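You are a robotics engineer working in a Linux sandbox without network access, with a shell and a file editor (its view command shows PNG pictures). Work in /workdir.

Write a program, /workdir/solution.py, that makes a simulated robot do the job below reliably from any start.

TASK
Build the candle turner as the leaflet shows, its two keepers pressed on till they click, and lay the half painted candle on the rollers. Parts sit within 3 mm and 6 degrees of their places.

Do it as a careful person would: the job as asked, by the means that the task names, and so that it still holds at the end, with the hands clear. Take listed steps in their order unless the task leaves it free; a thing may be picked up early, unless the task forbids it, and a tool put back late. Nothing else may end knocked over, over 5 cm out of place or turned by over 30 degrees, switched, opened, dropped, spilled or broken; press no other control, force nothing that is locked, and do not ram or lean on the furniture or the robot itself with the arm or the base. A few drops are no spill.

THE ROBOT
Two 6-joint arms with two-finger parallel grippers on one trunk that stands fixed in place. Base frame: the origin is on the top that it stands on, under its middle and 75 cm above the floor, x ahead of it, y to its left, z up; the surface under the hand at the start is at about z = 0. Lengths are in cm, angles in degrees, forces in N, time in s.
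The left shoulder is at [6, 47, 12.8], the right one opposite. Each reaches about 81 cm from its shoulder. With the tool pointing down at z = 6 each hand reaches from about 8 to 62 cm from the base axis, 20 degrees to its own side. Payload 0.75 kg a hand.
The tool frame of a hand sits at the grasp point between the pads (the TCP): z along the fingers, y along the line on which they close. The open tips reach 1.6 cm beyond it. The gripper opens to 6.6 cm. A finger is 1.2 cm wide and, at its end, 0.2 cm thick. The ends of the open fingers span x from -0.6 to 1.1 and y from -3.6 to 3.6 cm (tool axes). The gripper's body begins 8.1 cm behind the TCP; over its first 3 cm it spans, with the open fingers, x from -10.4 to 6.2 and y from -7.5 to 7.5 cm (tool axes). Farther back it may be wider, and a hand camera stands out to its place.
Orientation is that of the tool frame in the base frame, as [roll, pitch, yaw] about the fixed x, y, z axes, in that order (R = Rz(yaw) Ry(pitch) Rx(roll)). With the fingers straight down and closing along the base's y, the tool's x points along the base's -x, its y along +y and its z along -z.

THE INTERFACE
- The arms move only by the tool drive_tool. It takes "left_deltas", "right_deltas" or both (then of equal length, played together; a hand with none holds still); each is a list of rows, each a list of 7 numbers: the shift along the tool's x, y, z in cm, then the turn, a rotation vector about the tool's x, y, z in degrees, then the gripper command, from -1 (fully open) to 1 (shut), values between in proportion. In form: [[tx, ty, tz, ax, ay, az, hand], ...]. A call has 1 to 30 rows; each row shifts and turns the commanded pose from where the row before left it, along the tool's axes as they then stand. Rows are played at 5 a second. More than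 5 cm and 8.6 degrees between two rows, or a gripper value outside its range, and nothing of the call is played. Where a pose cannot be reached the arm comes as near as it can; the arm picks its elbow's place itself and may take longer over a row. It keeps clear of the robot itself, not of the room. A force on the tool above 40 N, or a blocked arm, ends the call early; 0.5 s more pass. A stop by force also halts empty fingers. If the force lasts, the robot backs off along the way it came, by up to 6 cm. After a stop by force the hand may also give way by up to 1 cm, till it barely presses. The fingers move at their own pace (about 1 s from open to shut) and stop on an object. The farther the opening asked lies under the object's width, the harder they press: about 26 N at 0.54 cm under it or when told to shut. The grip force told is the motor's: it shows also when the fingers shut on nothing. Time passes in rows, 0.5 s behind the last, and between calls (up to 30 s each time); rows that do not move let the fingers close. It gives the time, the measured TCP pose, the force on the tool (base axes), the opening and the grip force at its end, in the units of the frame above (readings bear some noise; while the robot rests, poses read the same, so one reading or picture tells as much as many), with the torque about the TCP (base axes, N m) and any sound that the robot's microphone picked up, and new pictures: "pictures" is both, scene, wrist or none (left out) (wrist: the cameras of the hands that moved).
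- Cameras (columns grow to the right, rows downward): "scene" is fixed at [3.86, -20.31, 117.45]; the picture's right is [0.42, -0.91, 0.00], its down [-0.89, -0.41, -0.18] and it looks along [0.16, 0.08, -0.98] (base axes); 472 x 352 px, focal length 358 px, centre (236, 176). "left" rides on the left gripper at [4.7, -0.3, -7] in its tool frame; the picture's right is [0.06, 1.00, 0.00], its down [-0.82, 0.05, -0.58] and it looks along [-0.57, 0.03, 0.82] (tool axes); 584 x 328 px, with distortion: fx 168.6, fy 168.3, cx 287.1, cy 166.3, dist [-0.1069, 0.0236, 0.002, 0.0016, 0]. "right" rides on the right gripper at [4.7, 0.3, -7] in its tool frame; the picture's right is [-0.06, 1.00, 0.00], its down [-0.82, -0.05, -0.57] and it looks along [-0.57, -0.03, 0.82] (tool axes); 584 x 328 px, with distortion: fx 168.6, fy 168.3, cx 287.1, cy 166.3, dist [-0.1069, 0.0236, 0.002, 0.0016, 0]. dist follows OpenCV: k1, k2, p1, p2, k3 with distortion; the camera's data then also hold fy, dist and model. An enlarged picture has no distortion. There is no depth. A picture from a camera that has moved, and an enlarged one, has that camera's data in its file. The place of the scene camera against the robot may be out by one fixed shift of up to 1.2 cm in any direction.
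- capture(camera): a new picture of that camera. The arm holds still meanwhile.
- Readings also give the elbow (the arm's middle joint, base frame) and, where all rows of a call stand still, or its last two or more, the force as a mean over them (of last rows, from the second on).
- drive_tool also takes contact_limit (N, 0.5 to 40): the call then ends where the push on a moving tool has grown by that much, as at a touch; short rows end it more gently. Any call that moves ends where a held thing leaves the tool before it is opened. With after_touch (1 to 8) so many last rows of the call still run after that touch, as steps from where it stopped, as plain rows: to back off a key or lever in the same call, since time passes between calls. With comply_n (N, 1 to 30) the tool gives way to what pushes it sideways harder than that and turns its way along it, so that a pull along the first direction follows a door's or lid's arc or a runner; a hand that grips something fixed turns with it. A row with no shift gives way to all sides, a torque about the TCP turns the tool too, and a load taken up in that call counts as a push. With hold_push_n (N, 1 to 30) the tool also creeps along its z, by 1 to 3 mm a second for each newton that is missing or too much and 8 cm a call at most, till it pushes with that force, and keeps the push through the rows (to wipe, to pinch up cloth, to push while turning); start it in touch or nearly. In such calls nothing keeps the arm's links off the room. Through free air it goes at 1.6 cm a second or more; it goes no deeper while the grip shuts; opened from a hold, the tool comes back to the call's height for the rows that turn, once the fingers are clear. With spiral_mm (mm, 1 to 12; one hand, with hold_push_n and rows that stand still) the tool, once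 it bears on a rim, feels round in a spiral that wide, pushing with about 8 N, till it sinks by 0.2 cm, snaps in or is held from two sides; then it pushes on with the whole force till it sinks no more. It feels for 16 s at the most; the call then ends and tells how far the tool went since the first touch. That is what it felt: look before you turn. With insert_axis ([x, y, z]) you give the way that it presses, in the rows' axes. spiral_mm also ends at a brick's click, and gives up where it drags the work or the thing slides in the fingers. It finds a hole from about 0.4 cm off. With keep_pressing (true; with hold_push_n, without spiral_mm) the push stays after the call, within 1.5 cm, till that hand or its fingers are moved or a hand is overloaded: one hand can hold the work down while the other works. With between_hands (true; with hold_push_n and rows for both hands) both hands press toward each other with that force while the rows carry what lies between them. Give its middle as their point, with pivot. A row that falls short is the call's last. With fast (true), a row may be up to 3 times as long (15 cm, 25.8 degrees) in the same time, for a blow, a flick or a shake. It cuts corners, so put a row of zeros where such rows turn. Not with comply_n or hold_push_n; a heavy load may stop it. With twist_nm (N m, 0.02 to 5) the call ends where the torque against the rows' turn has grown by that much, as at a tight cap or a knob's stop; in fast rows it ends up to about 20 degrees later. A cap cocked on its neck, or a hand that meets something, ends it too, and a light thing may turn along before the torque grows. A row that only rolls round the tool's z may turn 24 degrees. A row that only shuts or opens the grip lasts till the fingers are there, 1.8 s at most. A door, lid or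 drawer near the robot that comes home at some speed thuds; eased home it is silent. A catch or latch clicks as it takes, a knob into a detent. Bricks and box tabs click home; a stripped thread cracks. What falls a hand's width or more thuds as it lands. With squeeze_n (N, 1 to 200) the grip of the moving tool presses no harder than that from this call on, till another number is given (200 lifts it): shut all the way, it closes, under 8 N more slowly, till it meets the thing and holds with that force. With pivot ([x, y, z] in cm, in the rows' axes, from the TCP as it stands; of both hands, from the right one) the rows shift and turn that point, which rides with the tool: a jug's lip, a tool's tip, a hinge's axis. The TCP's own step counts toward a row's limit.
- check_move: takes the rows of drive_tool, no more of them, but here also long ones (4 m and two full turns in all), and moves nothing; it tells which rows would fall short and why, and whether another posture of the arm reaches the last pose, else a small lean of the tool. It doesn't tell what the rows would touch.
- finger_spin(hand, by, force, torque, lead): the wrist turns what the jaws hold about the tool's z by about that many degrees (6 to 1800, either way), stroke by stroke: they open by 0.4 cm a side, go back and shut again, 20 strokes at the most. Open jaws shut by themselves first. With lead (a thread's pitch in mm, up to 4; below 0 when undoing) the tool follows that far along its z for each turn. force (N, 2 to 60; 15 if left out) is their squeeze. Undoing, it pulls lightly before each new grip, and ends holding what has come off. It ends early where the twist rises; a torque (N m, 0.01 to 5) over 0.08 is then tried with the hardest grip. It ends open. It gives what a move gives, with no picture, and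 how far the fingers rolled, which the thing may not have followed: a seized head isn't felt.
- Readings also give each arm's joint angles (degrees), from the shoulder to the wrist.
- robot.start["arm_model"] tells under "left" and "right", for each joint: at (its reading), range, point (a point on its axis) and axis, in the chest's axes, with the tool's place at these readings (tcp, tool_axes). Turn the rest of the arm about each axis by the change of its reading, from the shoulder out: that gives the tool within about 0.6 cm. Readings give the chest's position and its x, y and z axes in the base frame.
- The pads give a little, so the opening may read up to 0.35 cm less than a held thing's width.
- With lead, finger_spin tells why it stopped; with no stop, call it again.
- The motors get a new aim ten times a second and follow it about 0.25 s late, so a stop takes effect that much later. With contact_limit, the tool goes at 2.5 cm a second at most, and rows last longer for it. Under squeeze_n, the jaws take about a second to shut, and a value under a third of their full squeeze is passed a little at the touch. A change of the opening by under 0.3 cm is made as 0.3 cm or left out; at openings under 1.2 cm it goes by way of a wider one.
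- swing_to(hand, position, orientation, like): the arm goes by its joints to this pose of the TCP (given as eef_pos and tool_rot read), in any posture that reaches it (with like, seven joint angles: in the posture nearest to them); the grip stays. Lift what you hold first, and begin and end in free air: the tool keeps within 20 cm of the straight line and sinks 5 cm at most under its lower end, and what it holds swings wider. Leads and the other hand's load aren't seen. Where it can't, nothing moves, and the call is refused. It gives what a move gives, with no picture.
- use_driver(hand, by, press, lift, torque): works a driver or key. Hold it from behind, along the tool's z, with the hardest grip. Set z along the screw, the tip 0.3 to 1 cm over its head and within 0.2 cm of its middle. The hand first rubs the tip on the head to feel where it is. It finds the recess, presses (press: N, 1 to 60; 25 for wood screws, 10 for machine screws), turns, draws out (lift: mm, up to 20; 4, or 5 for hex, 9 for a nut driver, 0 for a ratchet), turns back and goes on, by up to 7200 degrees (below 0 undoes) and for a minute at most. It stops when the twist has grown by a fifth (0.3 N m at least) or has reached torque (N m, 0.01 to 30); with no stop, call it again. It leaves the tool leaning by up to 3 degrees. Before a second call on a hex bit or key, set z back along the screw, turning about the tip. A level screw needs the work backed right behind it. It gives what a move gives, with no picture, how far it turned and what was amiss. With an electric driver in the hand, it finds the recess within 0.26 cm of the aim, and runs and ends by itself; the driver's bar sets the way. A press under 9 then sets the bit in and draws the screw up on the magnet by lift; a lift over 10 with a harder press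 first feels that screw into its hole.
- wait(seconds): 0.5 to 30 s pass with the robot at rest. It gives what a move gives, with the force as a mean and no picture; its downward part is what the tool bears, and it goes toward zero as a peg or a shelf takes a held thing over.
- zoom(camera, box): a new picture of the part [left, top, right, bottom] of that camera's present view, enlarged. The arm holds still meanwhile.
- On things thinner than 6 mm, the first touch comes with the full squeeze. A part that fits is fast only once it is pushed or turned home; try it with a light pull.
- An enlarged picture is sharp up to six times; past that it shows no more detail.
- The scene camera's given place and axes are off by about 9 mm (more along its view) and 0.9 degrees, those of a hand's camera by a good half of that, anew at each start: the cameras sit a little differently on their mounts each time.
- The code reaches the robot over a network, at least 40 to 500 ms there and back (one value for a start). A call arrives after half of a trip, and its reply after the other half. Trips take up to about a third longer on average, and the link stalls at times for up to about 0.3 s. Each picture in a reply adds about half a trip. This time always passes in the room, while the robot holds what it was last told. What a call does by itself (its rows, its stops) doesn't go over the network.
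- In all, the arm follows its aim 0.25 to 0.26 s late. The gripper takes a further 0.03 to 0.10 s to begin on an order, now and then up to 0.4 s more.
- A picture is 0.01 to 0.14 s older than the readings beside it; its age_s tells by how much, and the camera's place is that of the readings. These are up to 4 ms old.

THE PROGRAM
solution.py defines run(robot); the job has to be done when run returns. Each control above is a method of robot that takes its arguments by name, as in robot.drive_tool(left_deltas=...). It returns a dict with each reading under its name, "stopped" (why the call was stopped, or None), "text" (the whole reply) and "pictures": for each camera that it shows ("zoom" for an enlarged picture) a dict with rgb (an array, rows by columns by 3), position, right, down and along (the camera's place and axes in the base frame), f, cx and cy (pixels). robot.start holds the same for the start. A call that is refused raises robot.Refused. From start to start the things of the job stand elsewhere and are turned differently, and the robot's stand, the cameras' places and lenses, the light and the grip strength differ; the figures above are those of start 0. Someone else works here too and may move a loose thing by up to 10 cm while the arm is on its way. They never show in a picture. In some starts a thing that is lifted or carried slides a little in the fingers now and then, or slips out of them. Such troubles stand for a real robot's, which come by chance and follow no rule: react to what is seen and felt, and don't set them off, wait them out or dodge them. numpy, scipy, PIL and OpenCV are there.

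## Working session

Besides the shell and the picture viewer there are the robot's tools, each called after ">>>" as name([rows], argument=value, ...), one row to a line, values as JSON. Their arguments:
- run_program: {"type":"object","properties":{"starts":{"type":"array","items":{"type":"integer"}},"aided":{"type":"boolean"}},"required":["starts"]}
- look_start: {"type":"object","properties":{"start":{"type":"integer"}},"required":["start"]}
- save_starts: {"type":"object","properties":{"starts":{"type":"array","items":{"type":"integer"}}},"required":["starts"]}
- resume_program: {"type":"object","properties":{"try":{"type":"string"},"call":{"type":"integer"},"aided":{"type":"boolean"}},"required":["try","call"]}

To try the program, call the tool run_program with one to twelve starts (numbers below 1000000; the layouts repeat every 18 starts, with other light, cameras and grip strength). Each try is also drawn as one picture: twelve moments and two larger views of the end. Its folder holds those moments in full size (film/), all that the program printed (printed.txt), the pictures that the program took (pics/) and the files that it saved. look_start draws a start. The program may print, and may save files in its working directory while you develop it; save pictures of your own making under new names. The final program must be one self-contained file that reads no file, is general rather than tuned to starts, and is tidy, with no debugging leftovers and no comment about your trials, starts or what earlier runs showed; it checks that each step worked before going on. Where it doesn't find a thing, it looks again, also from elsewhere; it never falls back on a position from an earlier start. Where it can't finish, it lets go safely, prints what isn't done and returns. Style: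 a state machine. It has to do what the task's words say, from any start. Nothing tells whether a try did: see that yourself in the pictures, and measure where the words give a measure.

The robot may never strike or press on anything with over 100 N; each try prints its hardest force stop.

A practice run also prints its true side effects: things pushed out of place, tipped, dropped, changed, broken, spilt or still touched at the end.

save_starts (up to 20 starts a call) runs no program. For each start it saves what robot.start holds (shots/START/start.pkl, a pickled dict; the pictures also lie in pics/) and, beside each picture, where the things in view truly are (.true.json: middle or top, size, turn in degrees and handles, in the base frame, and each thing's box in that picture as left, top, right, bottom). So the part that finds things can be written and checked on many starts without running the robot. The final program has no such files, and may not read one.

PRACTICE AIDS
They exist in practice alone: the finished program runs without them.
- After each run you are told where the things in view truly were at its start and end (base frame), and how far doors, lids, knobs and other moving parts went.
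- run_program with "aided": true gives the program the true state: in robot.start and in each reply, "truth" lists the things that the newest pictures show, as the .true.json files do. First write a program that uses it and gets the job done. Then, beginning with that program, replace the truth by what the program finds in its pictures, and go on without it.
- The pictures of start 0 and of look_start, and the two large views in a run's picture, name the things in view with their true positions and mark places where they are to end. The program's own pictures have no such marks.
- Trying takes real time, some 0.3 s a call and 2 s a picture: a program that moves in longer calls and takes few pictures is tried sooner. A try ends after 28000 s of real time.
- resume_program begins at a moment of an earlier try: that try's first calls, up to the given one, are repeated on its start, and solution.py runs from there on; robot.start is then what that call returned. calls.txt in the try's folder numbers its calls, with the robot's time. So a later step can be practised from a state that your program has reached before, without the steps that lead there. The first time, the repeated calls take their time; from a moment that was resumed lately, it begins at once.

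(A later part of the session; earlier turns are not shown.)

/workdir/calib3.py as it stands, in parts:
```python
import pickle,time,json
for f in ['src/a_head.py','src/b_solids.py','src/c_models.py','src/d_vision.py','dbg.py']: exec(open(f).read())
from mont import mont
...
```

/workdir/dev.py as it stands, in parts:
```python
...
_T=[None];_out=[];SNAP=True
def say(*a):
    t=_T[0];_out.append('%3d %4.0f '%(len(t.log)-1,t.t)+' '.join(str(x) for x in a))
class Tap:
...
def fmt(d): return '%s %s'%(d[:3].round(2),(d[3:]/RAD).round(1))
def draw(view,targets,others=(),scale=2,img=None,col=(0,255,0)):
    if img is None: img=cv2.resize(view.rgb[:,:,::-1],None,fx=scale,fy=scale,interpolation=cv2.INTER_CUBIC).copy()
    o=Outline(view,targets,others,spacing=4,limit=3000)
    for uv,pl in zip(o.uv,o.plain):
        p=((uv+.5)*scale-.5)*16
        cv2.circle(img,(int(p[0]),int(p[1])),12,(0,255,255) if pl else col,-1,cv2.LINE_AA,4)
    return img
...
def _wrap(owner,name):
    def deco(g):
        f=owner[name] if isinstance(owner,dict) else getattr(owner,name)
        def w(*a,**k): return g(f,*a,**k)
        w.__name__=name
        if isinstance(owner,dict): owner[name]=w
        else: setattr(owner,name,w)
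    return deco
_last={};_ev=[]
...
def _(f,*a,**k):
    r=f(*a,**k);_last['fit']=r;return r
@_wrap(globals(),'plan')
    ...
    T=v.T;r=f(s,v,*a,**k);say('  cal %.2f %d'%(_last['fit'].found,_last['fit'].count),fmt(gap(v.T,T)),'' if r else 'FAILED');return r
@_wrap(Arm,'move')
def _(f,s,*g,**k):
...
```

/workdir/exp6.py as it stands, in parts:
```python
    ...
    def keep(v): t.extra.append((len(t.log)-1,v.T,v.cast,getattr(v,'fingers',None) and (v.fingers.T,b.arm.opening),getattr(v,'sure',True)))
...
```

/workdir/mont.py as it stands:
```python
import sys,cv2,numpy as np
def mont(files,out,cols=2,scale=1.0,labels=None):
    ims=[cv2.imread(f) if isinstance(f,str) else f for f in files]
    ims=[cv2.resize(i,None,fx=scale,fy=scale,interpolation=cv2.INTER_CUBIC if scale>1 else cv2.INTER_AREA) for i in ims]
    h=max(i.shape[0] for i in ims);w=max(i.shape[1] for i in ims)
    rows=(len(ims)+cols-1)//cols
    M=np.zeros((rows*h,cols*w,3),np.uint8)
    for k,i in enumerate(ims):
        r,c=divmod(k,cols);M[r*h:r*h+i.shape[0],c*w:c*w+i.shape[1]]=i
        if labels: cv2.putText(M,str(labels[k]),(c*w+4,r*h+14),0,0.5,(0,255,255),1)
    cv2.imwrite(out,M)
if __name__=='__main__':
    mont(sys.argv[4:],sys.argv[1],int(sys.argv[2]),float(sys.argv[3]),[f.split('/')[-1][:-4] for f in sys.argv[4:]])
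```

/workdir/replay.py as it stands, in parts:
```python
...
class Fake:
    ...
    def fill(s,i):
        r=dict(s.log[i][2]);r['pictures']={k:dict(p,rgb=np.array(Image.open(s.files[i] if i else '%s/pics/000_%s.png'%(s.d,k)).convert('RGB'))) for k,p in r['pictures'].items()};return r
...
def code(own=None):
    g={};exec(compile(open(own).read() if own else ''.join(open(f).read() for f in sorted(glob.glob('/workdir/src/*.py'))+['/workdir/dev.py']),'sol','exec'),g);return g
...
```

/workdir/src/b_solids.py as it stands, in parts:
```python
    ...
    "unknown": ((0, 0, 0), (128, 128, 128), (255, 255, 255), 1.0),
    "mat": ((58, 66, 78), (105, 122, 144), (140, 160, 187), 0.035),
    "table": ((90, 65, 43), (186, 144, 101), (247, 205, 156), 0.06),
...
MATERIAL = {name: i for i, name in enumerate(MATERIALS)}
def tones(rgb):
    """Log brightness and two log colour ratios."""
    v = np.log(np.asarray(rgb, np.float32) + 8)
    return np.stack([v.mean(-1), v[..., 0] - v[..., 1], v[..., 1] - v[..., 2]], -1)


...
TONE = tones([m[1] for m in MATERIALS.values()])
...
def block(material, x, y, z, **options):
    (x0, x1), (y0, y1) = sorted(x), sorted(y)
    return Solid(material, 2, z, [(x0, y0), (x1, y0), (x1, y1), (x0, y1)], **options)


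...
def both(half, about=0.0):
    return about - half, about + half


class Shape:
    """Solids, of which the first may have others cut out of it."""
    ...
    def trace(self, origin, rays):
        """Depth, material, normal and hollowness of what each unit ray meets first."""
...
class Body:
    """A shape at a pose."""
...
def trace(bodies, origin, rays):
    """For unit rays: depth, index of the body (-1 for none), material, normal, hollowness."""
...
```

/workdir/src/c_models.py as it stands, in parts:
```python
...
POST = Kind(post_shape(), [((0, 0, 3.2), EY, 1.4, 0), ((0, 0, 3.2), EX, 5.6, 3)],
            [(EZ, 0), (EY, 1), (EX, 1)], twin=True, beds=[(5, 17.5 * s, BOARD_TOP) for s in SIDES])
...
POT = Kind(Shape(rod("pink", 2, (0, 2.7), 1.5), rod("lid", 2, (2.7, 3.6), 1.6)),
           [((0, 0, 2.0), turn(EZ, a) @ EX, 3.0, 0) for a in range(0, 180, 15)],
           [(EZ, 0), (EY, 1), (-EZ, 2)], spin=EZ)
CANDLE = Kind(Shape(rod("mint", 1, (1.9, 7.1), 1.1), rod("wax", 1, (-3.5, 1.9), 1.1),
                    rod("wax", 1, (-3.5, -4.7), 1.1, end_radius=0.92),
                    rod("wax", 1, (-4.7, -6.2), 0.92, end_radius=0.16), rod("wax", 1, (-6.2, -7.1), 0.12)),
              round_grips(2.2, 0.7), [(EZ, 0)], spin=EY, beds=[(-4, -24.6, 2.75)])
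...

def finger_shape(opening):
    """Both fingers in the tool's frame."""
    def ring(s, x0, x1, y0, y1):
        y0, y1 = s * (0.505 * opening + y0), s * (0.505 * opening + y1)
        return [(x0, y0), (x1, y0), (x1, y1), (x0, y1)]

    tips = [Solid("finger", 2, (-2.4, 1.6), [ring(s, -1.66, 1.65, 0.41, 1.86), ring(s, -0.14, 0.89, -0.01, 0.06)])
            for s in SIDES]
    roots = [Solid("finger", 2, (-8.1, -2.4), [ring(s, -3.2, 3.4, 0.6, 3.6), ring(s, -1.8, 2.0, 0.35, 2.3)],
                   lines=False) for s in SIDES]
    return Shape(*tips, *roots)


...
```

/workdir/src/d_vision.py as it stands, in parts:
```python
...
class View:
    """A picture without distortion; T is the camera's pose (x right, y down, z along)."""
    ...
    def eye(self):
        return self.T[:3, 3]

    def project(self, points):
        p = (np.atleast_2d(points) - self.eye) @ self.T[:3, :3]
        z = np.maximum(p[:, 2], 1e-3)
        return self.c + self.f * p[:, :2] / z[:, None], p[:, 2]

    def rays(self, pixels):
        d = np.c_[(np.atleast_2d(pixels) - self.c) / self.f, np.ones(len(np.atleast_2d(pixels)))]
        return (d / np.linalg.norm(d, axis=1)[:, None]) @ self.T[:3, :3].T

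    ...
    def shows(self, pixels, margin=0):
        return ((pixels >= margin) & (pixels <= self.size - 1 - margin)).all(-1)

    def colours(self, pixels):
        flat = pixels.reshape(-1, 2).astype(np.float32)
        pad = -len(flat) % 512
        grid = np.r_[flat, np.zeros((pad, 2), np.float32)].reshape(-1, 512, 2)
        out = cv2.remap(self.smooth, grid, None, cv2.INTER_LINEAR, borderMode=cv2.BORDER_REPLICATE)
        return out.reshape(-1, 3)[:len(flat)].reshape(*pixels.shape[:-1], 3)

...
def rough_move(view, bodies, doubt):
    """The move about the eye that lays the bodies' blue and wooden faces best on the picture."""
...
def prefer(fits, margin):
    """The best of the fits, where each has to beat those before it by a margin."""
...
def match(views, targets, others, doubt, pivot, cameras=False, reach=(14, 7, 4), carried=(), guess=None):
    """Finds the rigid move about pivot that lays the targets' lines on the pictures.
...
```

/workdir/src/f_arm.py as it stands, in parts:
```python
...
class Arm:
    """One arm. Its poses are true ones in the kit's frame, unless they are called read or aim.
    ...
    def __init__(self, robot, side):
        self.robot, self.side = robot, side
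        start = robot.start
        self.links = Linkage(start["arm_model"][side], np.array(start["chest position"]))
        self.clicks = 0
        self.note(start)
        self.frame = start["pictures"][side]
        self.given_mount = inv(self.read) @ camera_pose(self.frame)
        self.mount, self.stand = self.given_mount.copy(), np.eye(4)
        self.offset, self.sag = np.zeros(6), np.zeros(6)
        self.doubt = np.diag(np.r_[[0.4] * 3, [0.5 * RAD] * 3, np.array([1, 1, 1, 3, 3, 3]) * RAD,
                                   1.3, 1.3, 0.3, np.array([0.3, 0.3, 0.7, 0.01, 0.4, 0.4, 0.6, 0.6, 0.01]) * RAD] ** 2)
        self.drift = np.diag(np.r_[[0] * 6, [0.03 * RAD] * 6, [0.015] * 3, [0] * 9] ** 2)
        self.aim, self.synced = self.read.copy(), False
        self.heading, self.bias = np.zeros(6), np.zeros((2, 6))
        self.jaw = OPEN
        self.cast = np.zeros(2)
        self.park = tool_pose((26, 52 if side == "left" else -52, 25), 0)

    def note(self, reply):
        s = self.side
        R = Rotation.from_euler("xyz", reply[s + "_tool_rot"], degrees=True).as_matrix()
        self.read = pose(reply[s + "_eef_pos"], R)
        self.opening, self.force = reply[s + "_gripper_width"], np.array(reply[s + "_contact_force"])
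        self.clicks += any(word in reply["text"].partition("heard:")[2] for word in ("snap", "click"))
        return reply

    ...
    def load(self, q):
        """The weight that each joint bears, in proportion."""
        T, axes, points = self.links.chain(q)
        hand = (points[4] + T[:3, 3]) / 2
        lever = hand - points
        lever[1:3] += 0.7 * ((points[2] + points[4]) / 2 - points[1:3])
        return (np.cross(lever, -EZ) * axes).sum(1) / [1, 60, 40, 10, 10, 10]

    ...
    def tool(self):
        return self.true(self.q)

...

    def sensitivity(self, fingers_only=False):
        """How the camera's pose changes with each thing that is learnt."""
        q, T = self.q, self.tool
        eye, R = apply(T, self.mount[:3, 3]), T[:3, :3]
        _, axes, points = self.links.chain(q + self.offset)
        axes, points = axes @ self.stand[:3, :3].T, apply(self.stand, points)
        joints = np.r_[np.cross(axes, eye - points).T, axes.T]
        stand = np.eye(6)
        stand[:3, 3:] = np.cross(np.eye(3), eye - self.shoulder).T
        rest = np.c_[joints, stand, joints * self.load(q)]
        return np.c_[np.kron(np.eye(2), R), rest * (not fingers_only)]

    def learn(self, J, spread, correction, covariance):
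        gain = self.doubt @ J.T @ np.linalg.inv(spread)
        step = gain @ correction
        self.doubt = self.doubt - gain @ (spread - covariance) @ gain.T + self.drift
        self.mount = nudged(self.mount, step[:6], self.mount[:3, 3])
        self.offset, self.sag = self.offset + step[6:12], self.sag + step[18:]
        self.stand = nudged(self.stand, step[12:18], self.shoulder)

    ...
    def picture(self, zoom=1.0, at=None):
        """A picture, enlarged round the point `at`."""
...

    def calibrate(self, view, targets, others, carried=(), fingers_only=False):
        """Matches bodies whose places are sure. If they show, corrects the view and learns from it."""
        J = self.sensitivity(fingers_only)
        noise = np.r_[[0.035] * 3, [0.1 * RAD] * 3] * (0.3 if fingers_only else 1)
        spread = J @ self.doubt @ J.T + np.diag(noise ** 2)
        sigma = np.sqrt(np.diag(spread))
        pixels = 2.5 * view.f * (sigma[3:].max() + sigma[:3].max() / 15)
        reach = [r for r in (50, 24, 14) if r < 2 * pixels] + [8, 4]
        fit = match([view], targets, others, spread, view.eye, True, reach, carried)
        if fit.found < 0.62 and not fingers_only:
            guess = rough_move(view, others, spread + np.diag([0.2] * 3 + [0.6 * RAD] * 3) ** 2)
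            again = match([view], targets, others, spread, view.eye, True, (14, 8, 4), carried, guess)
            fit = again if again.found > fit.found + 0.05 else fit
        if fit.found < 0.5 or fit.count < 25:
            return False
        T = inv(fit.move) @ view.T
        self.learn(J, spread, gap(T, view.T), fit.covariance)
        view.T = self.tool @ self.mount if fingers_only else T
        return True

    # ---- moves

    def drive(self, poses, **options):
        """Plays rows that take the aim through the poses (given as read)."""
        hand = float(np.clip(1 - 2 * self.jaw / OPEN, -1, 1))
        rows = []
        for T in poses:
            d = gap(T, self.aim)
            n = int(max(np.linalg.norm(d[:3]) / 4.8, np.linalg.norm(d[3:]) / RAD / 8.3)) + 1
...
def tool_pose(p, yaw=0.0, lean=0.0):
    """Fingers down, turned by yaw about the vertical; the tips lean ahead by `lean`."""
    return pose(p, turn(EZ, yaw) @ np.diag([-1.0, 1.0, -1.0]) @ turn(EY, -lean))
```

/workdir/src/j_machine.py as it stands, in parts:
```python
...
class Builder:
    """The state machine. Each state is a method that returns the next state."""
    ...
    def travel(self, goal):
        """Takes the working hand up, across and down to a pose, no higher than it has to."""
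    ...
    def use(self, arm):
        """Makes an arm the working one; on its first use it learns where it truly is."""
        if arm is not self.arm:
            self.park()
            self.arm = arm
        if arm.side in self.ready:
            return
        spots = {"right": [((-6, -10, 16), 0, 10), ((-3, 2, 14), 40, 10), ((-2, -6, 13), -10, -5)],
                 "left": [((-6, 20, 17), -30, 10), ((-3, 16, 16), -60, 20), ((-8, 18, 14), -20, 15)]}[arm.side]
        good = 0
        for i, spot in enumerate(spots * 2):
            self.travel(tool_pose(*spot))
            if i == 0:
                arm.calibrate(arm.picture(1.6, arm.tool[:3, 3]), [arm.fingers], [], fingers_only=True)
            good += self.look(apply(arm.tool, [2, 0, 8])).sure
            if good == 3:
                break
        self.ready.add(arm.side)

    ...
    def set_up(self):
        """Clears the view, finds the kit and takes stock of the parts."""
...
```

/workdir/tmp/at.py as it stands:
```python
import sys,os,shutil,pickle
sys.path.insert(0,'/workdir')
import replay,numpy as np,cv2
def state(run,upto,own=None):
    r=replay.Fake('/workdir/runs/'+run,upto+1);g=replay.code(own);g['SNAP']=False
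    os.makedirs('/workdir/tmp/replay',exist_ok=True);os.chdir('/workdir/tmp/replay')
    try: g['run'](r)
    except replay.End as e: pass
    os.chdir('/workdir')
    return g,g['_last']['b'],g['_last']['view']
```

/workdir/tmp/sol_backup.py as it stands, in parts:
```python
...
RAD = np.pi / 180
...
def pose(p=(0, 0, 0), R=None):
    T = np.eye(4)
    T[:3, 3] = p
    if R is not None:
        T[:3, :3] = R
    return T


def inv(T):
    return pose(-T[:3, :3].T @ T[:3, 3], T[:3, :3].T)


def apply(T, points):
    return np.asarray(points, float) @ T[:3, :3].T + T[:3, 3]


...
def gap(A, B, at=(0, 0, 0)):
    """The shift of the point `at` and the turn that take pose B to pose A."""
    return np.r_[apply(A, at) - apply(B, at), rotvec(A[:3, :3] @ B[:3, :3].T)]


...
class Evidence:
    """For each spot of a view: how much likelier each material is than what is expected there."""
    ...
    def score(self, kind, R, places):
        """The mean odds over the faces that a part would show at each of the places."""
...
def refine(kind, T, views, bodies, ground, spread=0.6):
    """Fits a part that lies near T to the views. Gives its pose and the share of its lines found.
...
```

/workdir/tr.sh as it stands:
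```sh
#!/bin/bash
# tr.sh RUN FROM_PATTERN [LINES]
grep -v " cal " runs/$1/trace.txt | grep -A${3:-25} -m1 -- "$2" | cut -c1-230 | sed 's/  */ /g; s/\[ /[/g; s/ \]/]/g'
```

View /workdir/tmp/m.png

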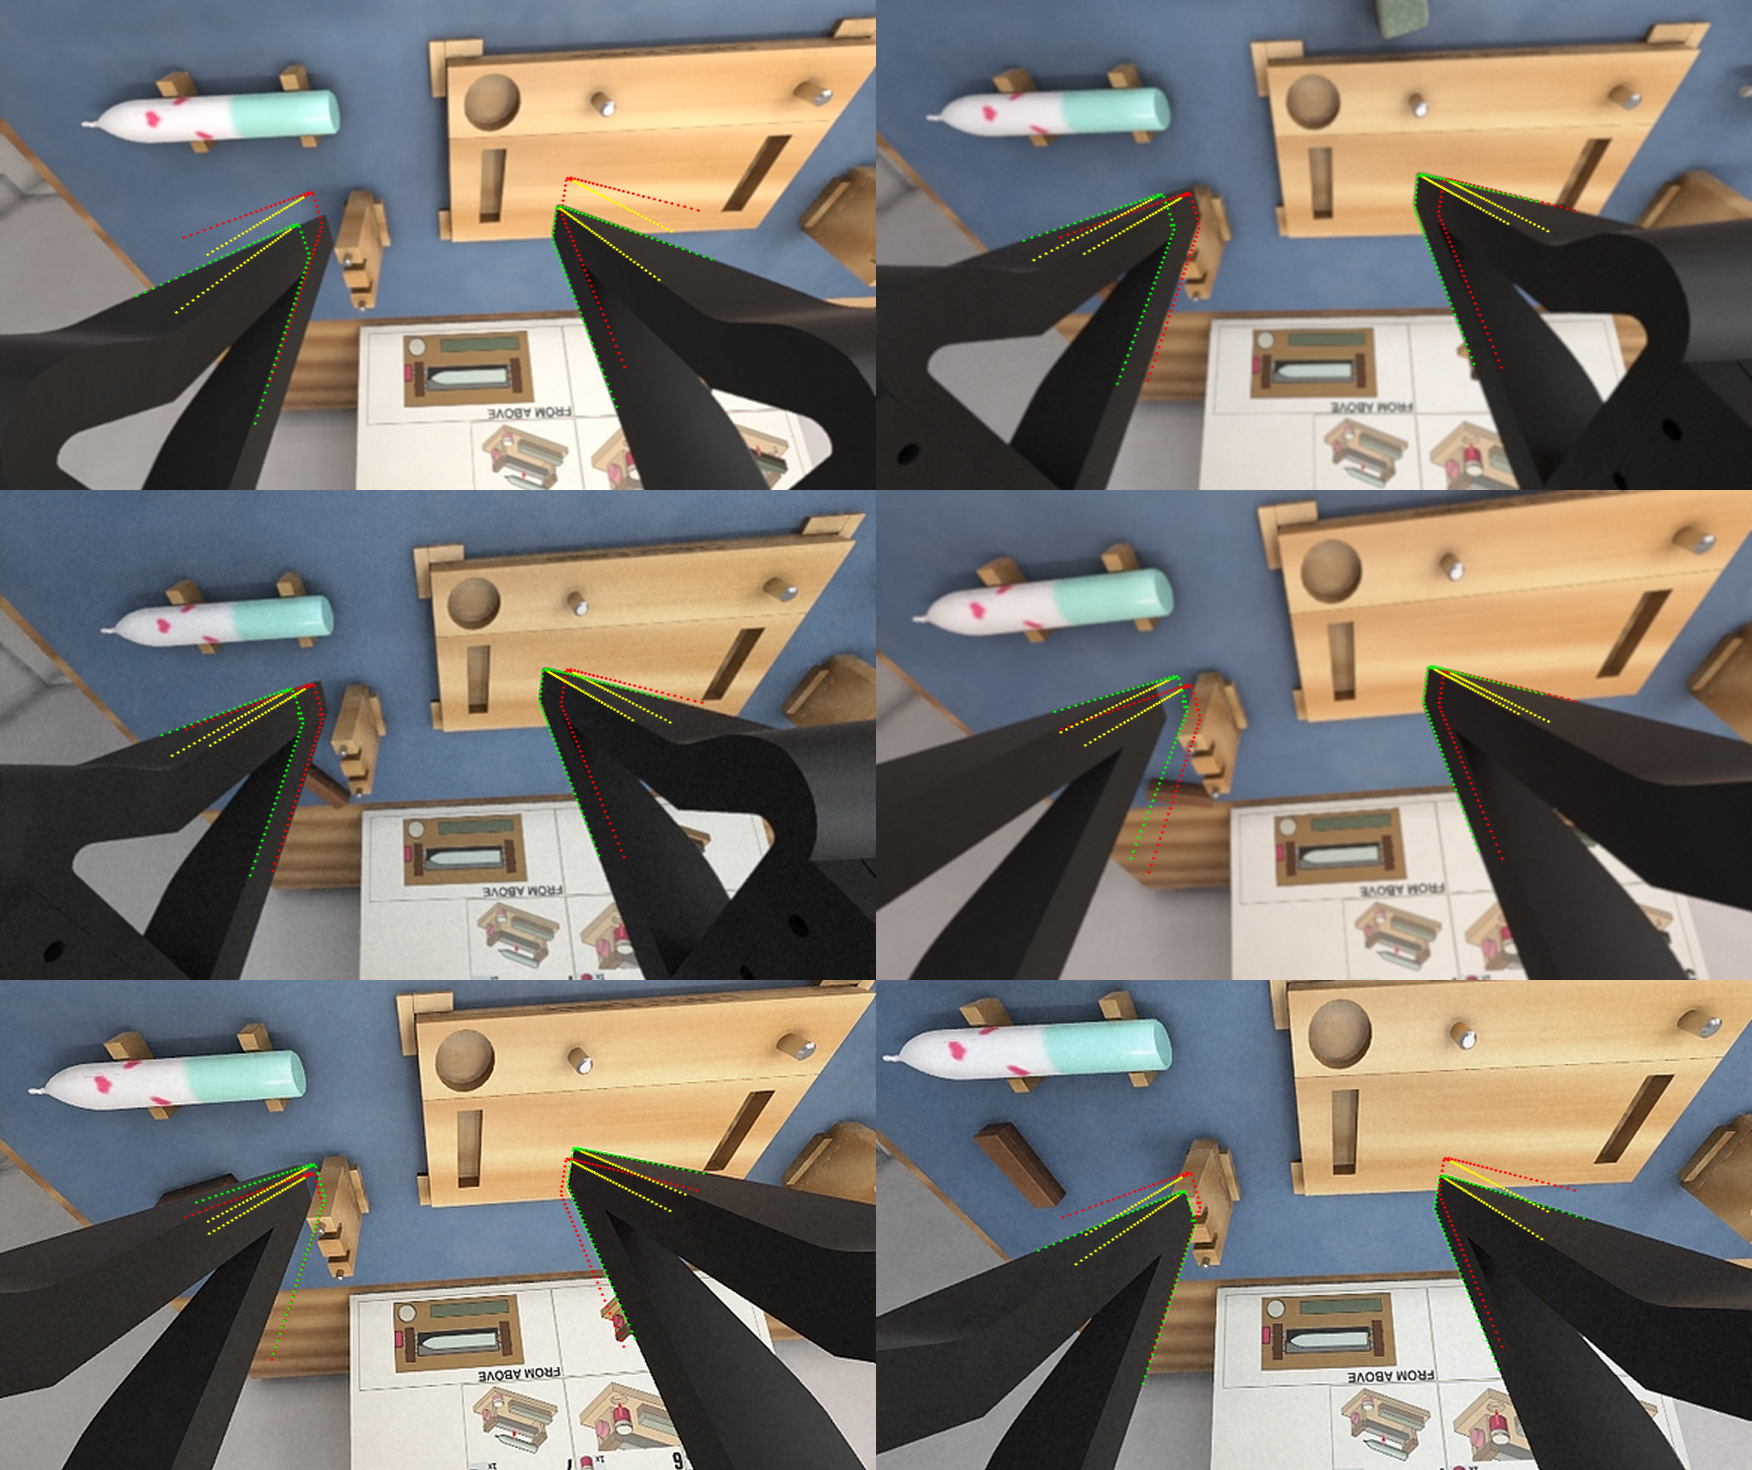

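```bash
cd /workdir; python3 - <<'EOF'
def sub(p,a,b):
    s=open(p).read();assert s.count(a)==1,(p,a,s.count(a));open(p,'w').write(s.replace(a,b))
sub('src/b_solids.py','''    "mat": (''','''    "light": ((100, 100, 100), (160, 160, 160), (255, 255, 255), 1.0),
    "mat": (''')
sub('src/c_models.py','''

def finger_shape(''','''BACKDROP = Shape(block("light", both(200), both(200), (10, 11), lines=False))


def finger_shape(''')
p='src/f_arm.py'
sub(p,"np.r_[[0.4] * 3, [0.5 * RAD] * 3,","np.r_[[0.6] * 3, [0.5 * RAD] * 3,")
sub(p,"def sensitivity(self, fingers_only=False):","def sensitivity(self):")
sub(p,"""        rest = np.c_[joints, stand, joints * self.load(q)]
        return np.c_[np.kron(np.eye(2), R), rest * (not fingers_only)]
""","""        return np.c_[np.kron(np.eye(2), R), joints, stand, joints * self.load(q)]
""")
s=open(p).read();a=s.index("    def calibrate(");b=s.index("    # ---- moves")
s=s[:a]+'''    def find_mount(self):
        """Learns from the open fingers' outline how the camera sits on the hand; true if that is clear."""
        view = self.picture(1.6, self.tool[:3, 3])
        J = self.sensitivity() * (np.arange(len(self.doubt)) < 6)
        spread = J @ self.doubt @ J.T + np.diag([0.01] * 3 + [0.03 * RAD] * 3) ** 2
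        fits = [match([view], [self.fingers], [Body(BACKDROP, self.tool)], spread, view.eye, True, (60, 14, 8, 4),
                      guess=np.r_[depth * view.T[:3, 2], 0, 0, 0]) for depth in np.arange(-2, 2.1, 0.5)]
        fit = max(fits, key=lambda f: f.found)
        if fit.found > 0.75:
            self.learn(J, spread, gap(inv(fit.move) @ view.T, view.T), fit.covariance)
        return fit.found > 0.75

    def calibrate(self, view, targets, others, carried):
        """Matches bodies whose places are sure. If they show, corrects the view and learns from it."""
        J = self.sensitivity()
        spread = J @ self.doubt @ J.T + np.diag([0.035] * 3 + [0.1 * RAD] * 3) ** 2
        sigma = np.sqrt(np.diag(spread))
        pixels = 2.5 * view.f * (sigma[3:].max() + sigma[:3].max() / 15)
        reach = [r for r in (50, 24, 14) if r < 2 * pixels] + [8, 4]
        fit = match([view], targets, others, spread, view.eye, True, reach, carried)
        if fit.found < 0.62:
            guess = rough_move(view, others, spread + np.diag([0.2] * 3 + [0.6 * RAD] * 3) ** 2)
            again = match([view], targets, others, spread, view.eye, True, (14, 8, 4), carried, guess)
            fit = prefer([fit, again], 0.05)
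        if fit.found < 0.5 or fit.count < 25:
            return False
        T = inv(fit.move) @ view.T
        self.learn(J, spread, gap(T, view.T), fit.covariance)
        view.T = T
        return True

'''+s[b:]
open(p,'w').write(s)
sub('src/j_machine.py',"""        good = 0
        for i, spot in enumerate(spots * 2):
            self.travel(tool_pose(*spot))
            if i == 0:
                arm.calibrate(arm.picture(1.6, arm.tool[:3, 3]), [arm.fingers], [], fingers_only=True)
""","""        good, mounted = 0, False
        for spot in spots * 2:
            self.travel(tool_pose(*spot))
            mounted = mounted or arm.find_mount()
""")
sub('dev.py',"""@_wrap(Arm,'move')""","""@_wrap(Arm,'find_mount')
def _(f,s):
    T=s.mount;_last['all']=[];r=f(s);say('  mount',r,np.array([x.found for x in _last.pop('all')]),fmt(gap(s.mount,T)));return r
@_wrap(Arm,'move')""")
sub('dev.py',"_last['fit']=r;return r","_last['fit']=r;_last.get('all',[]).append(r);return r")
EOF
cat > tmp/t12.py <<'EOF'
from at import *
import glob,time
g=replay.code();globals().update(g);ims=[]
for d in sorted(glob.glob('runs/01[238]_*'),key=lambda d:int(d.split('start')[1])):
  r=replay.Fake(d)
  for side in ('right','left'):
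    cs=[i for i,l in enumerate(r.log) if l[0]=='zoom' and l[1]['camera']==side]
    if not cs: continue
    c=cs[0];arm=Arm(r,side)
    k=c-1
    while r.log[k][0]=='zoom':k-=1
    arm.note(r.fill(k));r.i=c-1
    g['say']=lambda *a:print(d[5:],side[0],*a);arm.find_mount()
    v=View(r.fill(c)['pictures']['zoom'],arm.tool@arm.mount)
    ims.append(draw(v,[arm.fingers],scale=1)[70:290,90:490])
ims+=[ims[0]*0]*(-len(ims)%6)
cv2.imwrite('tmp/m.png',cv2.resize(np.vstack([np.hstack(ims[i:i+6]) for i in range(0,len(ims),6)]),None,fx=.8,fy=.8))
EOF
time python3 tmp/t12.py | sed 's/  */ /g; s/\[ /[/g; s/ \]/]/g; s/0\././g'
```

```text
012_start0 r mount True [.73 .74 .96 .96 .96 .96 .59 .59 .42] [-.42 -.05 .22] [.1 -.1 .3]
012_start0 l mount True [.69 .69 .69 .95 .93 .95 .95 .95 .53] [.31 .19 -.32] [-. .1 -.]
012_start1 r mount True [.69 .7 .95 .95 .95 .62 .59 .56 .4] [-.09 .03 .5] [.2 . .1]
012_start1 l mount True [.71 .68 .68 .94 .94 .94 .94 .94 .65] [.41 -.16 -.37] [-.2 . -.]
012_start2 r mount True [.68 .68 .68 .92 .92 .91 .92 .58 .58] [.49 .08 -.03] [. .3 .2]
012_start2 l mount True [.41 .67 .65 .65 .64 .9 .9 .9 .9] [1.11 -.38 -1.18] [-.3 .2 .3]
012_start3 r mount True [.77 .71 .74 .95 .95 .95 .95 .95 .63] [.05 -.4 -.72] [-. -.1 .3]
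012_start3 l mount True [.68 .68 .96 .96 .95 .95 .95 .58 .46] [-.07 .36 .05] [-.2 .1 .1]
012_start4 r mount True [.69 .69 .69 .94 .93 .94 .94 .63 .63] [.22 -.06 -.04] [-.1 .1 .3]
012_start4 l mount True [.73 .7 .71 .71 .92 .92 .93 .93 .93] [.39 .25 -.64] [-.2 -.2 .3]
012_start5 r mount True [.68 .66 .66 .66 .91 .91 .91 .6 .45] [.47 -.09 -.15] [.3 . -.2]
012_start5 l mount True [.44 .76 .76 .76 .96 .96 .96 .96 .61] [.23 -.46 -.45] [. . -.3]
012_start6 r mount True [.68 .87 .67 .67 .89 .89 .89 .87 .46] [.78 .28 .12] [.2 .2 -.1]
012_start6 l mount True [.66 .67 .95 .95 .95 .95 .58 .5 .52] [-.13 . .48] [. -. -.1]
012_start7 r mount True [.66 .68 .72 .74 .74 .91 .9 .9 .9] [.7 .56 -1.35] [.3 -.2 -.2]
012_start7 l mount True [.67 .65 .94 .94 .94 .95 .95 .64 .51] [-.02 .2 -.1] [.3 -.2 -.8]
012_start8 r mount True [.54 .68 .69 .69 .91 .91 .91 .65 .66] [-.14 -.11 -.5] [.1 . -.1]
012_start8 l mount True [.46 .66 .66 .92 .92 .92 .92 .57 .56] [-.08 -.08 -.22] [-.1 -.2 .]
013_start9 r mount True [.51 .65 .69 .69 .69 .94 .94 .92 .94] [.77 -.16 -.95] [.4 -.1 -.1]
013_start9 l mount True [.71 .69 .69 .93 .93 .93 .94 .63 .6] [.25 -.37 -.31] [-.1 .1 -.]
013_start10 r mount True [.66 .65 .9 .9 .9 .64 .63 .5 .43] [.12 -.16 .59] [. .1 .2]
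013_start10 l mount True [.67 .96 .96 .96 .96 .58 .58 .58 .42] [-.6 -.39 .77] [.4 .3 -.5]
013_start11 r mount True [.69 .68 .97 .97 .97 .97 .63 .62 .46] [-.52 .22 -.13] [. .1 .2]
013_start11 l mount True [.67 .73 .73 .94 .94 .94 .94 .94 .59] [.53 -.21 .01] [-.2 .1 -.1]
013_start12 r mount True [.65 .67 .69 .69 .91 .91 .91 .91 .57] [.65 .13 -.59] [.2 -. .1]
013_start12 l mount True [.69 .69 .69 .94 .94 .93 .93 .67 .62] [.04 .06 -.24] [. . -.2]
013_start13 r mount True [.57 .69 .67 .67 .91 .91 .91 .91 .61] [.5 -.07 -.56] [.3 .2 -.3]
013_start13 l mount True [.97 .98 .98 .98 .98 .6 .6 .48 .5] [-.75 .89 .4] [-.2 .1 -.1]
013_start14 r mount True [.65 .65 .96 .96 .96 .63 .63 .57 .46] [-.25 -.47 .46] [.1 .2 .1]
013_start14 l mount True [.68 .68 .68 .95 .95 .95 .95 .65 .65] [.64 .42 .07] [.3 .2 -.4]
013_start15 r mount True [.63 .69 .69 .91 .91 .91 .91 .91 .51] [-.44 -.12 -.74] [-. -.1 .2]
013_start15 l mount True [.67 .68 .93 .93 .93 .93 .54 .54 .56] [-.33 -.33 .17] [-.1 -.1 -.]
013_start16 r mount True [.67 .77 .69 .93 .93 .93 .93 .65 .65] [-.69 .14 -.79] [.1 -.3 -.2]
013_start16 l mount True [.67 .68 .68 .91 .92 .92 .92 .93 .92] [.33 .6 -.61] [-.2 -. -.]
013_start17 r mount True [.71 .98 .98 .98 .98 .98 .66 .53 .55] [-.68 -.54 -.21] [-.5 .1 .6]
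013_start17 l mount True [.67 .74 .73 .73 .95 .94 .93 .94 .93] [.59 .11 -.83] [-.4 .1 .8]
018_start18 r mount True [.67 .68 .68 .68 .93 .92 .91 .92 .89] [.96 .08 -.48] [.5 . -.3]
018_start18 l mount True [.52 .71 .68 .54 .97 .97 .97 .97 .97] [.8 .38 -1.29] [-.1 .1 -.]
018_start19 r mount True [.67 .66 .67 .67 .87 .87 .88 .88 .88] [.32 .4 -1.18] [. -.1 .1]
018_start19 l mount True [.69 .69 .69 .94 .94 .94 .94 .56 .44] [.18 -.61 .04] [. .2 -.1]
018_start20 r mount True [.69 .71 .7 .94 .94 .93 .93 .59 .57] [.32 .17 .3] [-.1 .2 .4]
018_start20 l mount True [.94 .94 .94 .94 .61 .51 .54 .5 .41] [-.68 -.18 1.09] [-.3 .2 .1]
018_start21 r mount True [.7 .71 .97 .97 .97 .97 .6 .48 .49] [-.42 -.53 .12] [.4 . -.3]
018_start21 l mount True [.68 .7 .98 .98 .98 .98 .57 .52 .5] [-.19 -.24 .42] [.1 .3 -.1]
018_start22 r mount True [.68 .95 .95 .95 .95 .61 .59 .56 .39] [-.41 .63 .63] [.1 .1 -.]
018_start22 l mount True [.67 .68 .96 .96 .96 .96 .95 .55 .52] [.1 .18 -.09] [-.1 .1 -.1]
018_start23 r mount True [.68 .67 .67 .96 .96 .96 .96 .44 .43] [.42 -.54 .34] [.5 .2 -.3]
018_start23 l mount True [.43 .69 .69 .69 .91 .93 .93 .93 .61] [.42 .23 -.68] [-.2 . .2]
018_start24 r mount True [.66 .67 .67 .94 .94 .94 .55 .55 .49] [.37 -.37 .35] [-.3 .2 .5]
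018_start24 l mount True [.42 .39 .66 .67 .67 .91 .91 .92 .91] [1.05 -.16 -1.14] [.2 . -.5]
018_start25 r mount True [.65 .73 .71 .7 .71 .93 .93 .93 .93] [.46 .28 -1.24] [-. -.1 .]
018_start25 l mount True [.68 .67 .95 .95 .95 .95 .62 .58 .47] [.23 .62 .47] [-.3 .1 .]
018_start26 r mount True [.65 .9 .9 .9 .9 .66 .52 .56 .46] [-.51 .05 .51] [-. .2 .2]
018_start26 l mount True [.72 .71 .97 .97 .97 .97 .97 .65 .55] [-.24 -. -.14] [-.1 -.1 -.1]
real	0m39.555s
user	0m36.242s
sys	0m3.297s
```

```bash
cd /workdir; sed -i 's/fit.found > 0.75/fit.found > 0.8/; s/np.arange(-2, 2.1, 0.5)/np.arange(-1.5, 2.6, 0.5)/' src/f_arm.py; grep -m9 search runs/018_start18/trace.txt;./tr.sh 018_start18 "== .* lacquer pot" 22 | cut -c1-150;  grep -m9 search runs/018_start24/trace.txt; ./tr.sh 018_start24 "== .* lacquer pot" 22 | cut -c1-150
```

```text
 14    6   search -> [ 5.05 17.52  0.9 ] r[ 0. -0.  0.]
 14    6   search -> None
 14    6   search -> [-10.04  24.54   3.  ] r[0. 0. 0.]
 14    6   search -> [-3.97 24.03  3.  ] r[-0.  0. -0.]
 14    6   search -> [-0.54 24.56  0.9 ] r[-0. -0. 82.]
 14    6   search -> [ 12.96 -30.42   0.9 ] r[ 0. -0. 76.]
 14    6   search -> [-21.03 -12.42   0.  ] r[ 1. -0. 12.]
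 14    6   search -> None
 14    6   search -> [-4.26 24.05  3.81] r[-2.  0. -1.]
369 532 == find lacquer pot 
370 537 move r [-6.8 -36.1 25.4] [-0.06 -0.01 0.03] [-0.2 -0.2 -0.1] w6.60 [5. -0. 3.]
376 537 search -> None
377 541 move r [-2. -24. 20.1] [-0. 0. 0.09] [0.1 -0.1 -0.] w6.60 [0. -0. 6.]
378 541 search -> [-3.92 -26.01 1.37] r[-19. 1. -1.]
378 541 == prepare lacquer pot 
378 541 plan right [-3.92 -26.01 1.37] r[-19. 1. -1.] tilt 8 w3.0 open 4.8 seat
378 541 == approach lacquer pot 
379 546 move r [-3.9 -24.8 11.5] [-0.08 0.04 -0.02] [-0.2 -0.1 0.1] w6.60 [2. -0. 3.]
380 546 refine 0.17 [0.19 -0.45 0.78] [-41.5 -0.9 1.2] [-3.68 -27.44 2.96] r[-60. -0. 0.] ERR [17.91 -35.47 2.05] z[1.7 2.5] tilt 0
381 547 grip w6.60 0.1
382 547 search -> None
382 547 == find lacquer pot tries 1
383 552 move r [-6.9 -36. 25.4] [-0.08 -0.04 0.05] [-0.2 -0.2 0.2] w6.60 [1. 1. -4.]
389 552 search -> None
390 556 move r [-2. -23.9 19.7] [0.01 0.11 -0.29] [-0.1 0.3 0.] w6.60 [1. 0. 2.]
391 556 search -> [-3.5 -26.12 1.42] r[-21. -5. 4.]
391 556 == prepare lacquer pot tries 1
391 556 plan right [-3.5 -26.12 1.42] r[-21. -5. 4.] tilt 16 w3.0 open 4.8 seat
391 556 == approach lacquer pot tries 1
392 562 move r [-3.9 -24.8 11.4] [-0. -0.03 -0.02] [0.1 -0. -0.1] w6.60 [1. 0. 3.]
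393 562 refine 0.23 [-0.82 0.66 0.75] [-28.8 -0.2 8.2] [-4.17 -26.16 2.68] r[-50. -6. 13.] ERR [17.09 -34.42 2.04] z[1.5 2.6] tilt 0
394 563 grip w6.60 0.1
 14   10   search -> [ 5.06 17.56  0.9 ] r[ 0. -0. -0.]
 14   10   search -> [  5.02 -17.56   0.9 ] r[-0. -0.  0.]
 14   10   search -> [-10.07  24.51   3.  ] r[-0.  0. -0.]
 14   10   search -> [-3.95 24.05  3.  ] r[-0. -0.  0.]
 14   10   search -> [  7.16 -27.58   0.9 ] r[-0. -0. 35.]
 14   10   search -> [-0.31 30.62  0.9 ] r[-0.  0. 92.]
 14   10   search -> [-21.9    3.61   0.85] r[  0.   5. 132.]
 14   10   search -> [-18.25 -18.14   1.49] r[-66. -68.  73.]
 14   10   search -> [ -4.07 -24.58   2.75] r[-0.  0. -0.]
225 332 == prepare lacquer pot 
225 332 == find lacquer pot tries 1
226 338 move r [-7.2 -35. 25.] [0.01 0.02 0.17] [-0. -0.3 -0.1] w6.59 [6. -0. 3.]
232 338 search -> None
233 342 move r [-2.1 -24.2 20.3] [-0.06 -0.19 0.25] [-0.2 -0.2 0.2] w6.59 [0. -1. 5.]
234 342 search -> None
235 345 move r [-4.1 0.1 20.1] [-0.15 0.12 0.06] [0.1 0.1 -0.1] w6.59 [-5. -7. -4.]
236 345 search -> None
237 348 move r [-21.9 -11.9 19.9] [0.08 0.15 -0.08] [0.1 0. -0.2] w6.59 [2. 4. 1.]
238 348 search -> None
239 353 move r [-7.2 -34.9 25.] [-0.08 0.09 0.08] [-0.2 0. -0.1] w6.59 [-5. 1. -5.]
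240 358 move l [-4. 26.1 20.2] [-0.02 0.07 0.21] [-0.3 -0. -0.3] w6.59 [-6. 9. -2.]
241 358 search -> None
242 360 move l [-19.9 23.8 20.] [0.07 -0.15 -0.03] [-0. -0. -0.1] w6.59 [2. -9. 1.]
243 360 search -> None
243 360 == find lacquer pot tries 2
244 366 move l [-8.7 68.8 26.1] [-0.03 -0.07 0.02] [0.2 0.1 -0.] w6.59 [5. 0. 3.]
250 366 search -> None
251 370 move r [-2.1 -23.9 20.2] [-0.09 0.12 0.2] [-0.1 -0.2 -0.1] w6.59 [0. -2. 4.]
252 370 search -> None
253 374 move r [-4. -0.1 20.1] [0.02 -0.11 0.06] [-0.1 0.1 -0.] w6.59 [-5. -7. -4.]
254 374 search -> None
255 377 move r [-22. -12.1 20.2] [0.05 -0.14 0.18] [-0.1 -0.2 0.1] w6.59 [2. 5. 3.]
```

```bash
cd /workdir; python3 mont.py tmp/m.png 4 1.0 $(ls runs/018_start18/pics/*zoom.png | head -10 | sed -n '1p;5,10p') runs/018_start24/pics/000_scene.png
```

```text
(no output)
```

View /workdir/tmp/m.png

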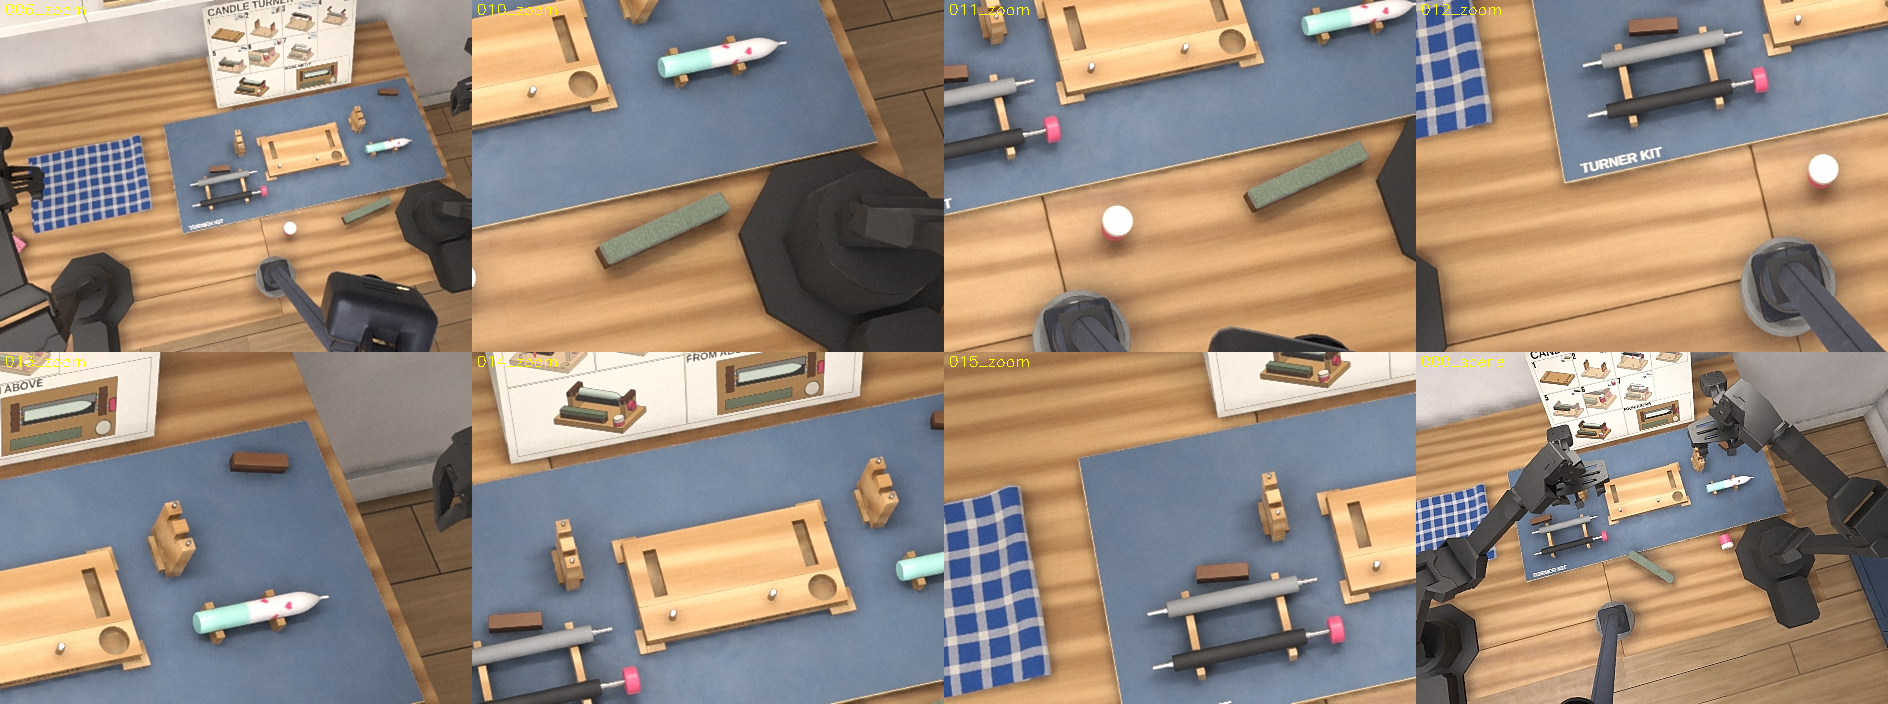

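```bash
cd /workdir; cat tmp/ds.py tmp/t6.py; cat > tmp/t13.py <<'EOF'
from at import *
g,b,v=None,None,None
r=replay.Fake('/workdir/runs/018_start18',15);g=replay.code();globals().update(g);g['SNAP']=False
_T[0]=Tap(r);b=Builder(_T[0]);_last['b']=b
ov=b.overview;keep=[]
b.overview=lambda:(keep.extend(ov()),keep)[1]
b.set_up()
print(b.scene.cast)
for nm,kind,p in (('pot',POT,(-21.6,9.6,0)),('candle',CANDLE,(-4,-24.6,2.75)),('post',POST,(5,-17.5,.9))):
    for v in keep:
        T=pose(p);uv=v.project(apply(T,kind.shape.centre))[0][0]
        if v.shows(uv):
            e=Evidence(v,[*b.kit,b.stand]);top=v.project(apply(T,kind.shape.centre*[1,1,0]+[0,0,kind.shape.high[2]]))[0]
            c=v.colours(top);print(nm,uv.round(),e.score(kind,np.eye(3),T[None,:3,3]),c.round(),tones(c)[0],refine(kind,T,[v],[*b.kit,b.stand],b.board)[1])
print(TONE[[MATERIAL[m] for m in ('lid','wax','wood','mat')]])
EOF
python3 tmp/t13.py
```

```text
import sys,os,json,glob,pickle;sys.path.insert(0,'/workdir')
import replay,numpy as np,cv2
g=replay.code();globals().update({k:v for k,v in g.items() if not k.startswith('__') and k!='run'});g['SNAP']=False
class _L: log=[0];t=0
g['_T'][0]=_L
KN={'end post':POST,'plain roller':PLAIN_ROLLER,'drive roller':DRIVE_ROLLER,'hand rest':REST,'half painted candle':CANDLE,'lacquer pot':POT,'axle keeper':KEEPER}
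NAME={id(v):k for k,v in KN.items()}
def true_pose(t,B):
    k=KN[t['name']];c=np.array(t['centre'])-B
    if k is POT and t['tilt']>45: R=turn(EZ,t['yaw'])@turn(EX,90)
    elif k in(KEEPER,REST): R=turn(EZ,t['yaw']+90)
    else: R=np.eye(3)
    return k,pose(c-R@k.shape.centre,R)
def truth(n):
    th={}
    for f in glob.glob(f'/workdir/shots/{n}/pics/*.true.json'):
        for t in json.load(open(f))['things']: th[(t['name'],tuple(t['centre']))]=t
    th=list(th.values())
    B=np.array([t for t in th if t['name']=='turner base'][0]['centre'])*[1,1,0]
    return B,[true_pose(t,B) for t in th if t['name'] in KN],th
def folder(n): return '/workdir/runs/%s_start%d'%('012' if n<9 else '013',n)
def views(n):
    d=folder(n);r=replay.Fake(d);out=[]
    for i,T,cast,f,sure in pickle.load(open(d+'/log.pkl','rb'))[1][:0] or pickle.load(open(d+'/log.pkl','rb'))[1]:
        out.append([i,T,cast,f,sure])
    for j in range(6): out[j][0]-=5-j
    vs=[]
    for i,T,cast,f,sure in out:
        v=View(r.fill(i)['pictures']['zoom'],T);balance(v,KITB);v.sure=sure;v.fingers=f and Body(finger_shape(f[1]),f[0]);v.call=i;vs.append(v)
    return vs
KITB=[Body(BOARD,np.eye(4)),Body(BASE,np.eye(4))];GROUND=Ground(KITB)
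TR=pickle.load(open('/workdir/tmp/colours.pkl','rb'))[1]
def world(n): return [(KN[k],T) for k,T in TR[n]]
exec(open('/workdir/tmp/ds.py').read())
import time
mode=sys.argv[1];ns=[int(a) for a in sys.argv[2:]] or range(18)
if 'nobed' in mode:
    og=Evidence.guesses
    Evidence.guesses=lambda s,k,*a: og(s,k,*a)[len(k.beds):]
for n in ns:
    B=truth(n)[0];vs=views(n)[:6];W=[*KITB,Body(STAND,pose(-B))];t0=time.time()
    ev=[Evidence(v,W) for v in vs];got=[];line=[]
    for st in leaflet():
        k=st.kind;taken=[apply(T,k.shape.centre) for kk,T in got if kk is k and T is not None]
        T=search(k,ev,W+[Body(kk.shape,T) for kk,T in got if T is not None],GROUND,k.hypotheses('tumble' in mode),taken);got.append((k,T))
        if T is None: line.append('MISS '+st.name);continue
        tt=min((t for kk,t in world(n) if kk is k),key=lambda t:np.linalg.norm(gap(t,T,k.shape.centre)[:3]))
        e=np.linalg.norm(gap(tt,T,k.shape.centre)[:3]);a=min(angle(S,T) for S in k.alike(tt)) if k.spin is None else np.degrees(np.arccos(min(1,(abs if k.twin else float)((T[:3,:3]@k.spin)@(tt[:3,:3]@k.spin)))))
        if e>.4 or a>5: line.append('%s %.1f %.0f'%(st.name,e,a))
    print(n,'%.1fs'%(time.time()-t0),line)
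[0.02 0.02]
pot [171. 223.] [0.] [[254. 255. 254.]] [ 5.57 -0.    0.  ] 0.0
pot [405. 171.] [0.] [[255. 255. 255.]] [ 5.57  0.   -0.  ] 0.0
candle [252.  54.] [-0.13] [[255. 248. 247.]] [5.55 0.02 0.  ] 0.0
candle [419.  14.] [0.] [[254. 245. 245.]] [5.54 0.04 0.  ] 0.0
candle [263. 257.] [0.19] [[255. 249. 248.]] [5.55 0.02 0.  ] 0.0
post [173. 186.] [0.] [[229. 171. 110.]] [5.14 0.28 0.41] 0.0
post [405. 140.] [0.] [[230. 172. 112.]] [5.15 0.28 0.41] 0.0
[[ 5.48  0.01  0.02]
 [ 5.44  0.03  0.  ]
 [ 5.2   0.22  0.33]
 [ 4.87 -0.14 -0.16]]
```

```bash
cd /workdir; cat >> tmp/t13.py <<'EOF'
v=keep[1];print(v.eye,b.stand.T[:3,3])
print(trace([*b.kit,b.stand],v.eye,v.rays([[171,223]])))
EOF
python3 tmp/t13.py | tail -3; python3 - <<'EOF'
import json,glob
for d in sorted(glob.glob('/workdir/runs/01[238]_*'),key=lambda d:int(d.split('start')[1])):
    j=json.load(open(d+'/pics/000_scene.json'));print(d.split('start')[1],[round(x) for x in j['position']],round(j['f']),end='; ')
EOF
```

```text
 [ 4.87 -0.14 -0.16]]
[-44.14  28.27 113.48] [-34.27  18.39   0.  ]
(array([44.32]), array([2]), array([0]), array([[-0.45,  0.89,  0.  ]]), array([False]))
0 [4, -20, 117] 358; 1 [10, 10, 101] 427; 2 [4, 2, 101] 424; 3 [-2, 18, 136] 484; 4 [12, -33, 101] 484; 5 [11, -34, 99] 430; 6 [1, 4, 114] 362; 7 [13, 8, 103] 426; 8 [17, -30, 100] 410; 9 [-4, 19, 130] 484; 10 [-5, -20, 97] 417; 11 [-1, -7, 101] 410; 12 [-6, 77, 101] 484; 13 [-8, -11, 109] 416; 14 [-17, 114, 105] 484; 15 [0, -34, 101] 377; 16 [1, 19, 132] 484; 17 [-16, -16, 100] 419; 18 [-11, 11, 115] 422; 19 [14, 1, 104] 403; 20 [0, -46, 132] 484; 21 [-5, 4, 113] 392; 22 [-3, -43, 132] 484; 23 [15, -32, 100] 427; 24 [-4, -9, 101] 361; 25 [3, 11, 101] 434; 26 [-7, -4, 96] 391; 
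```

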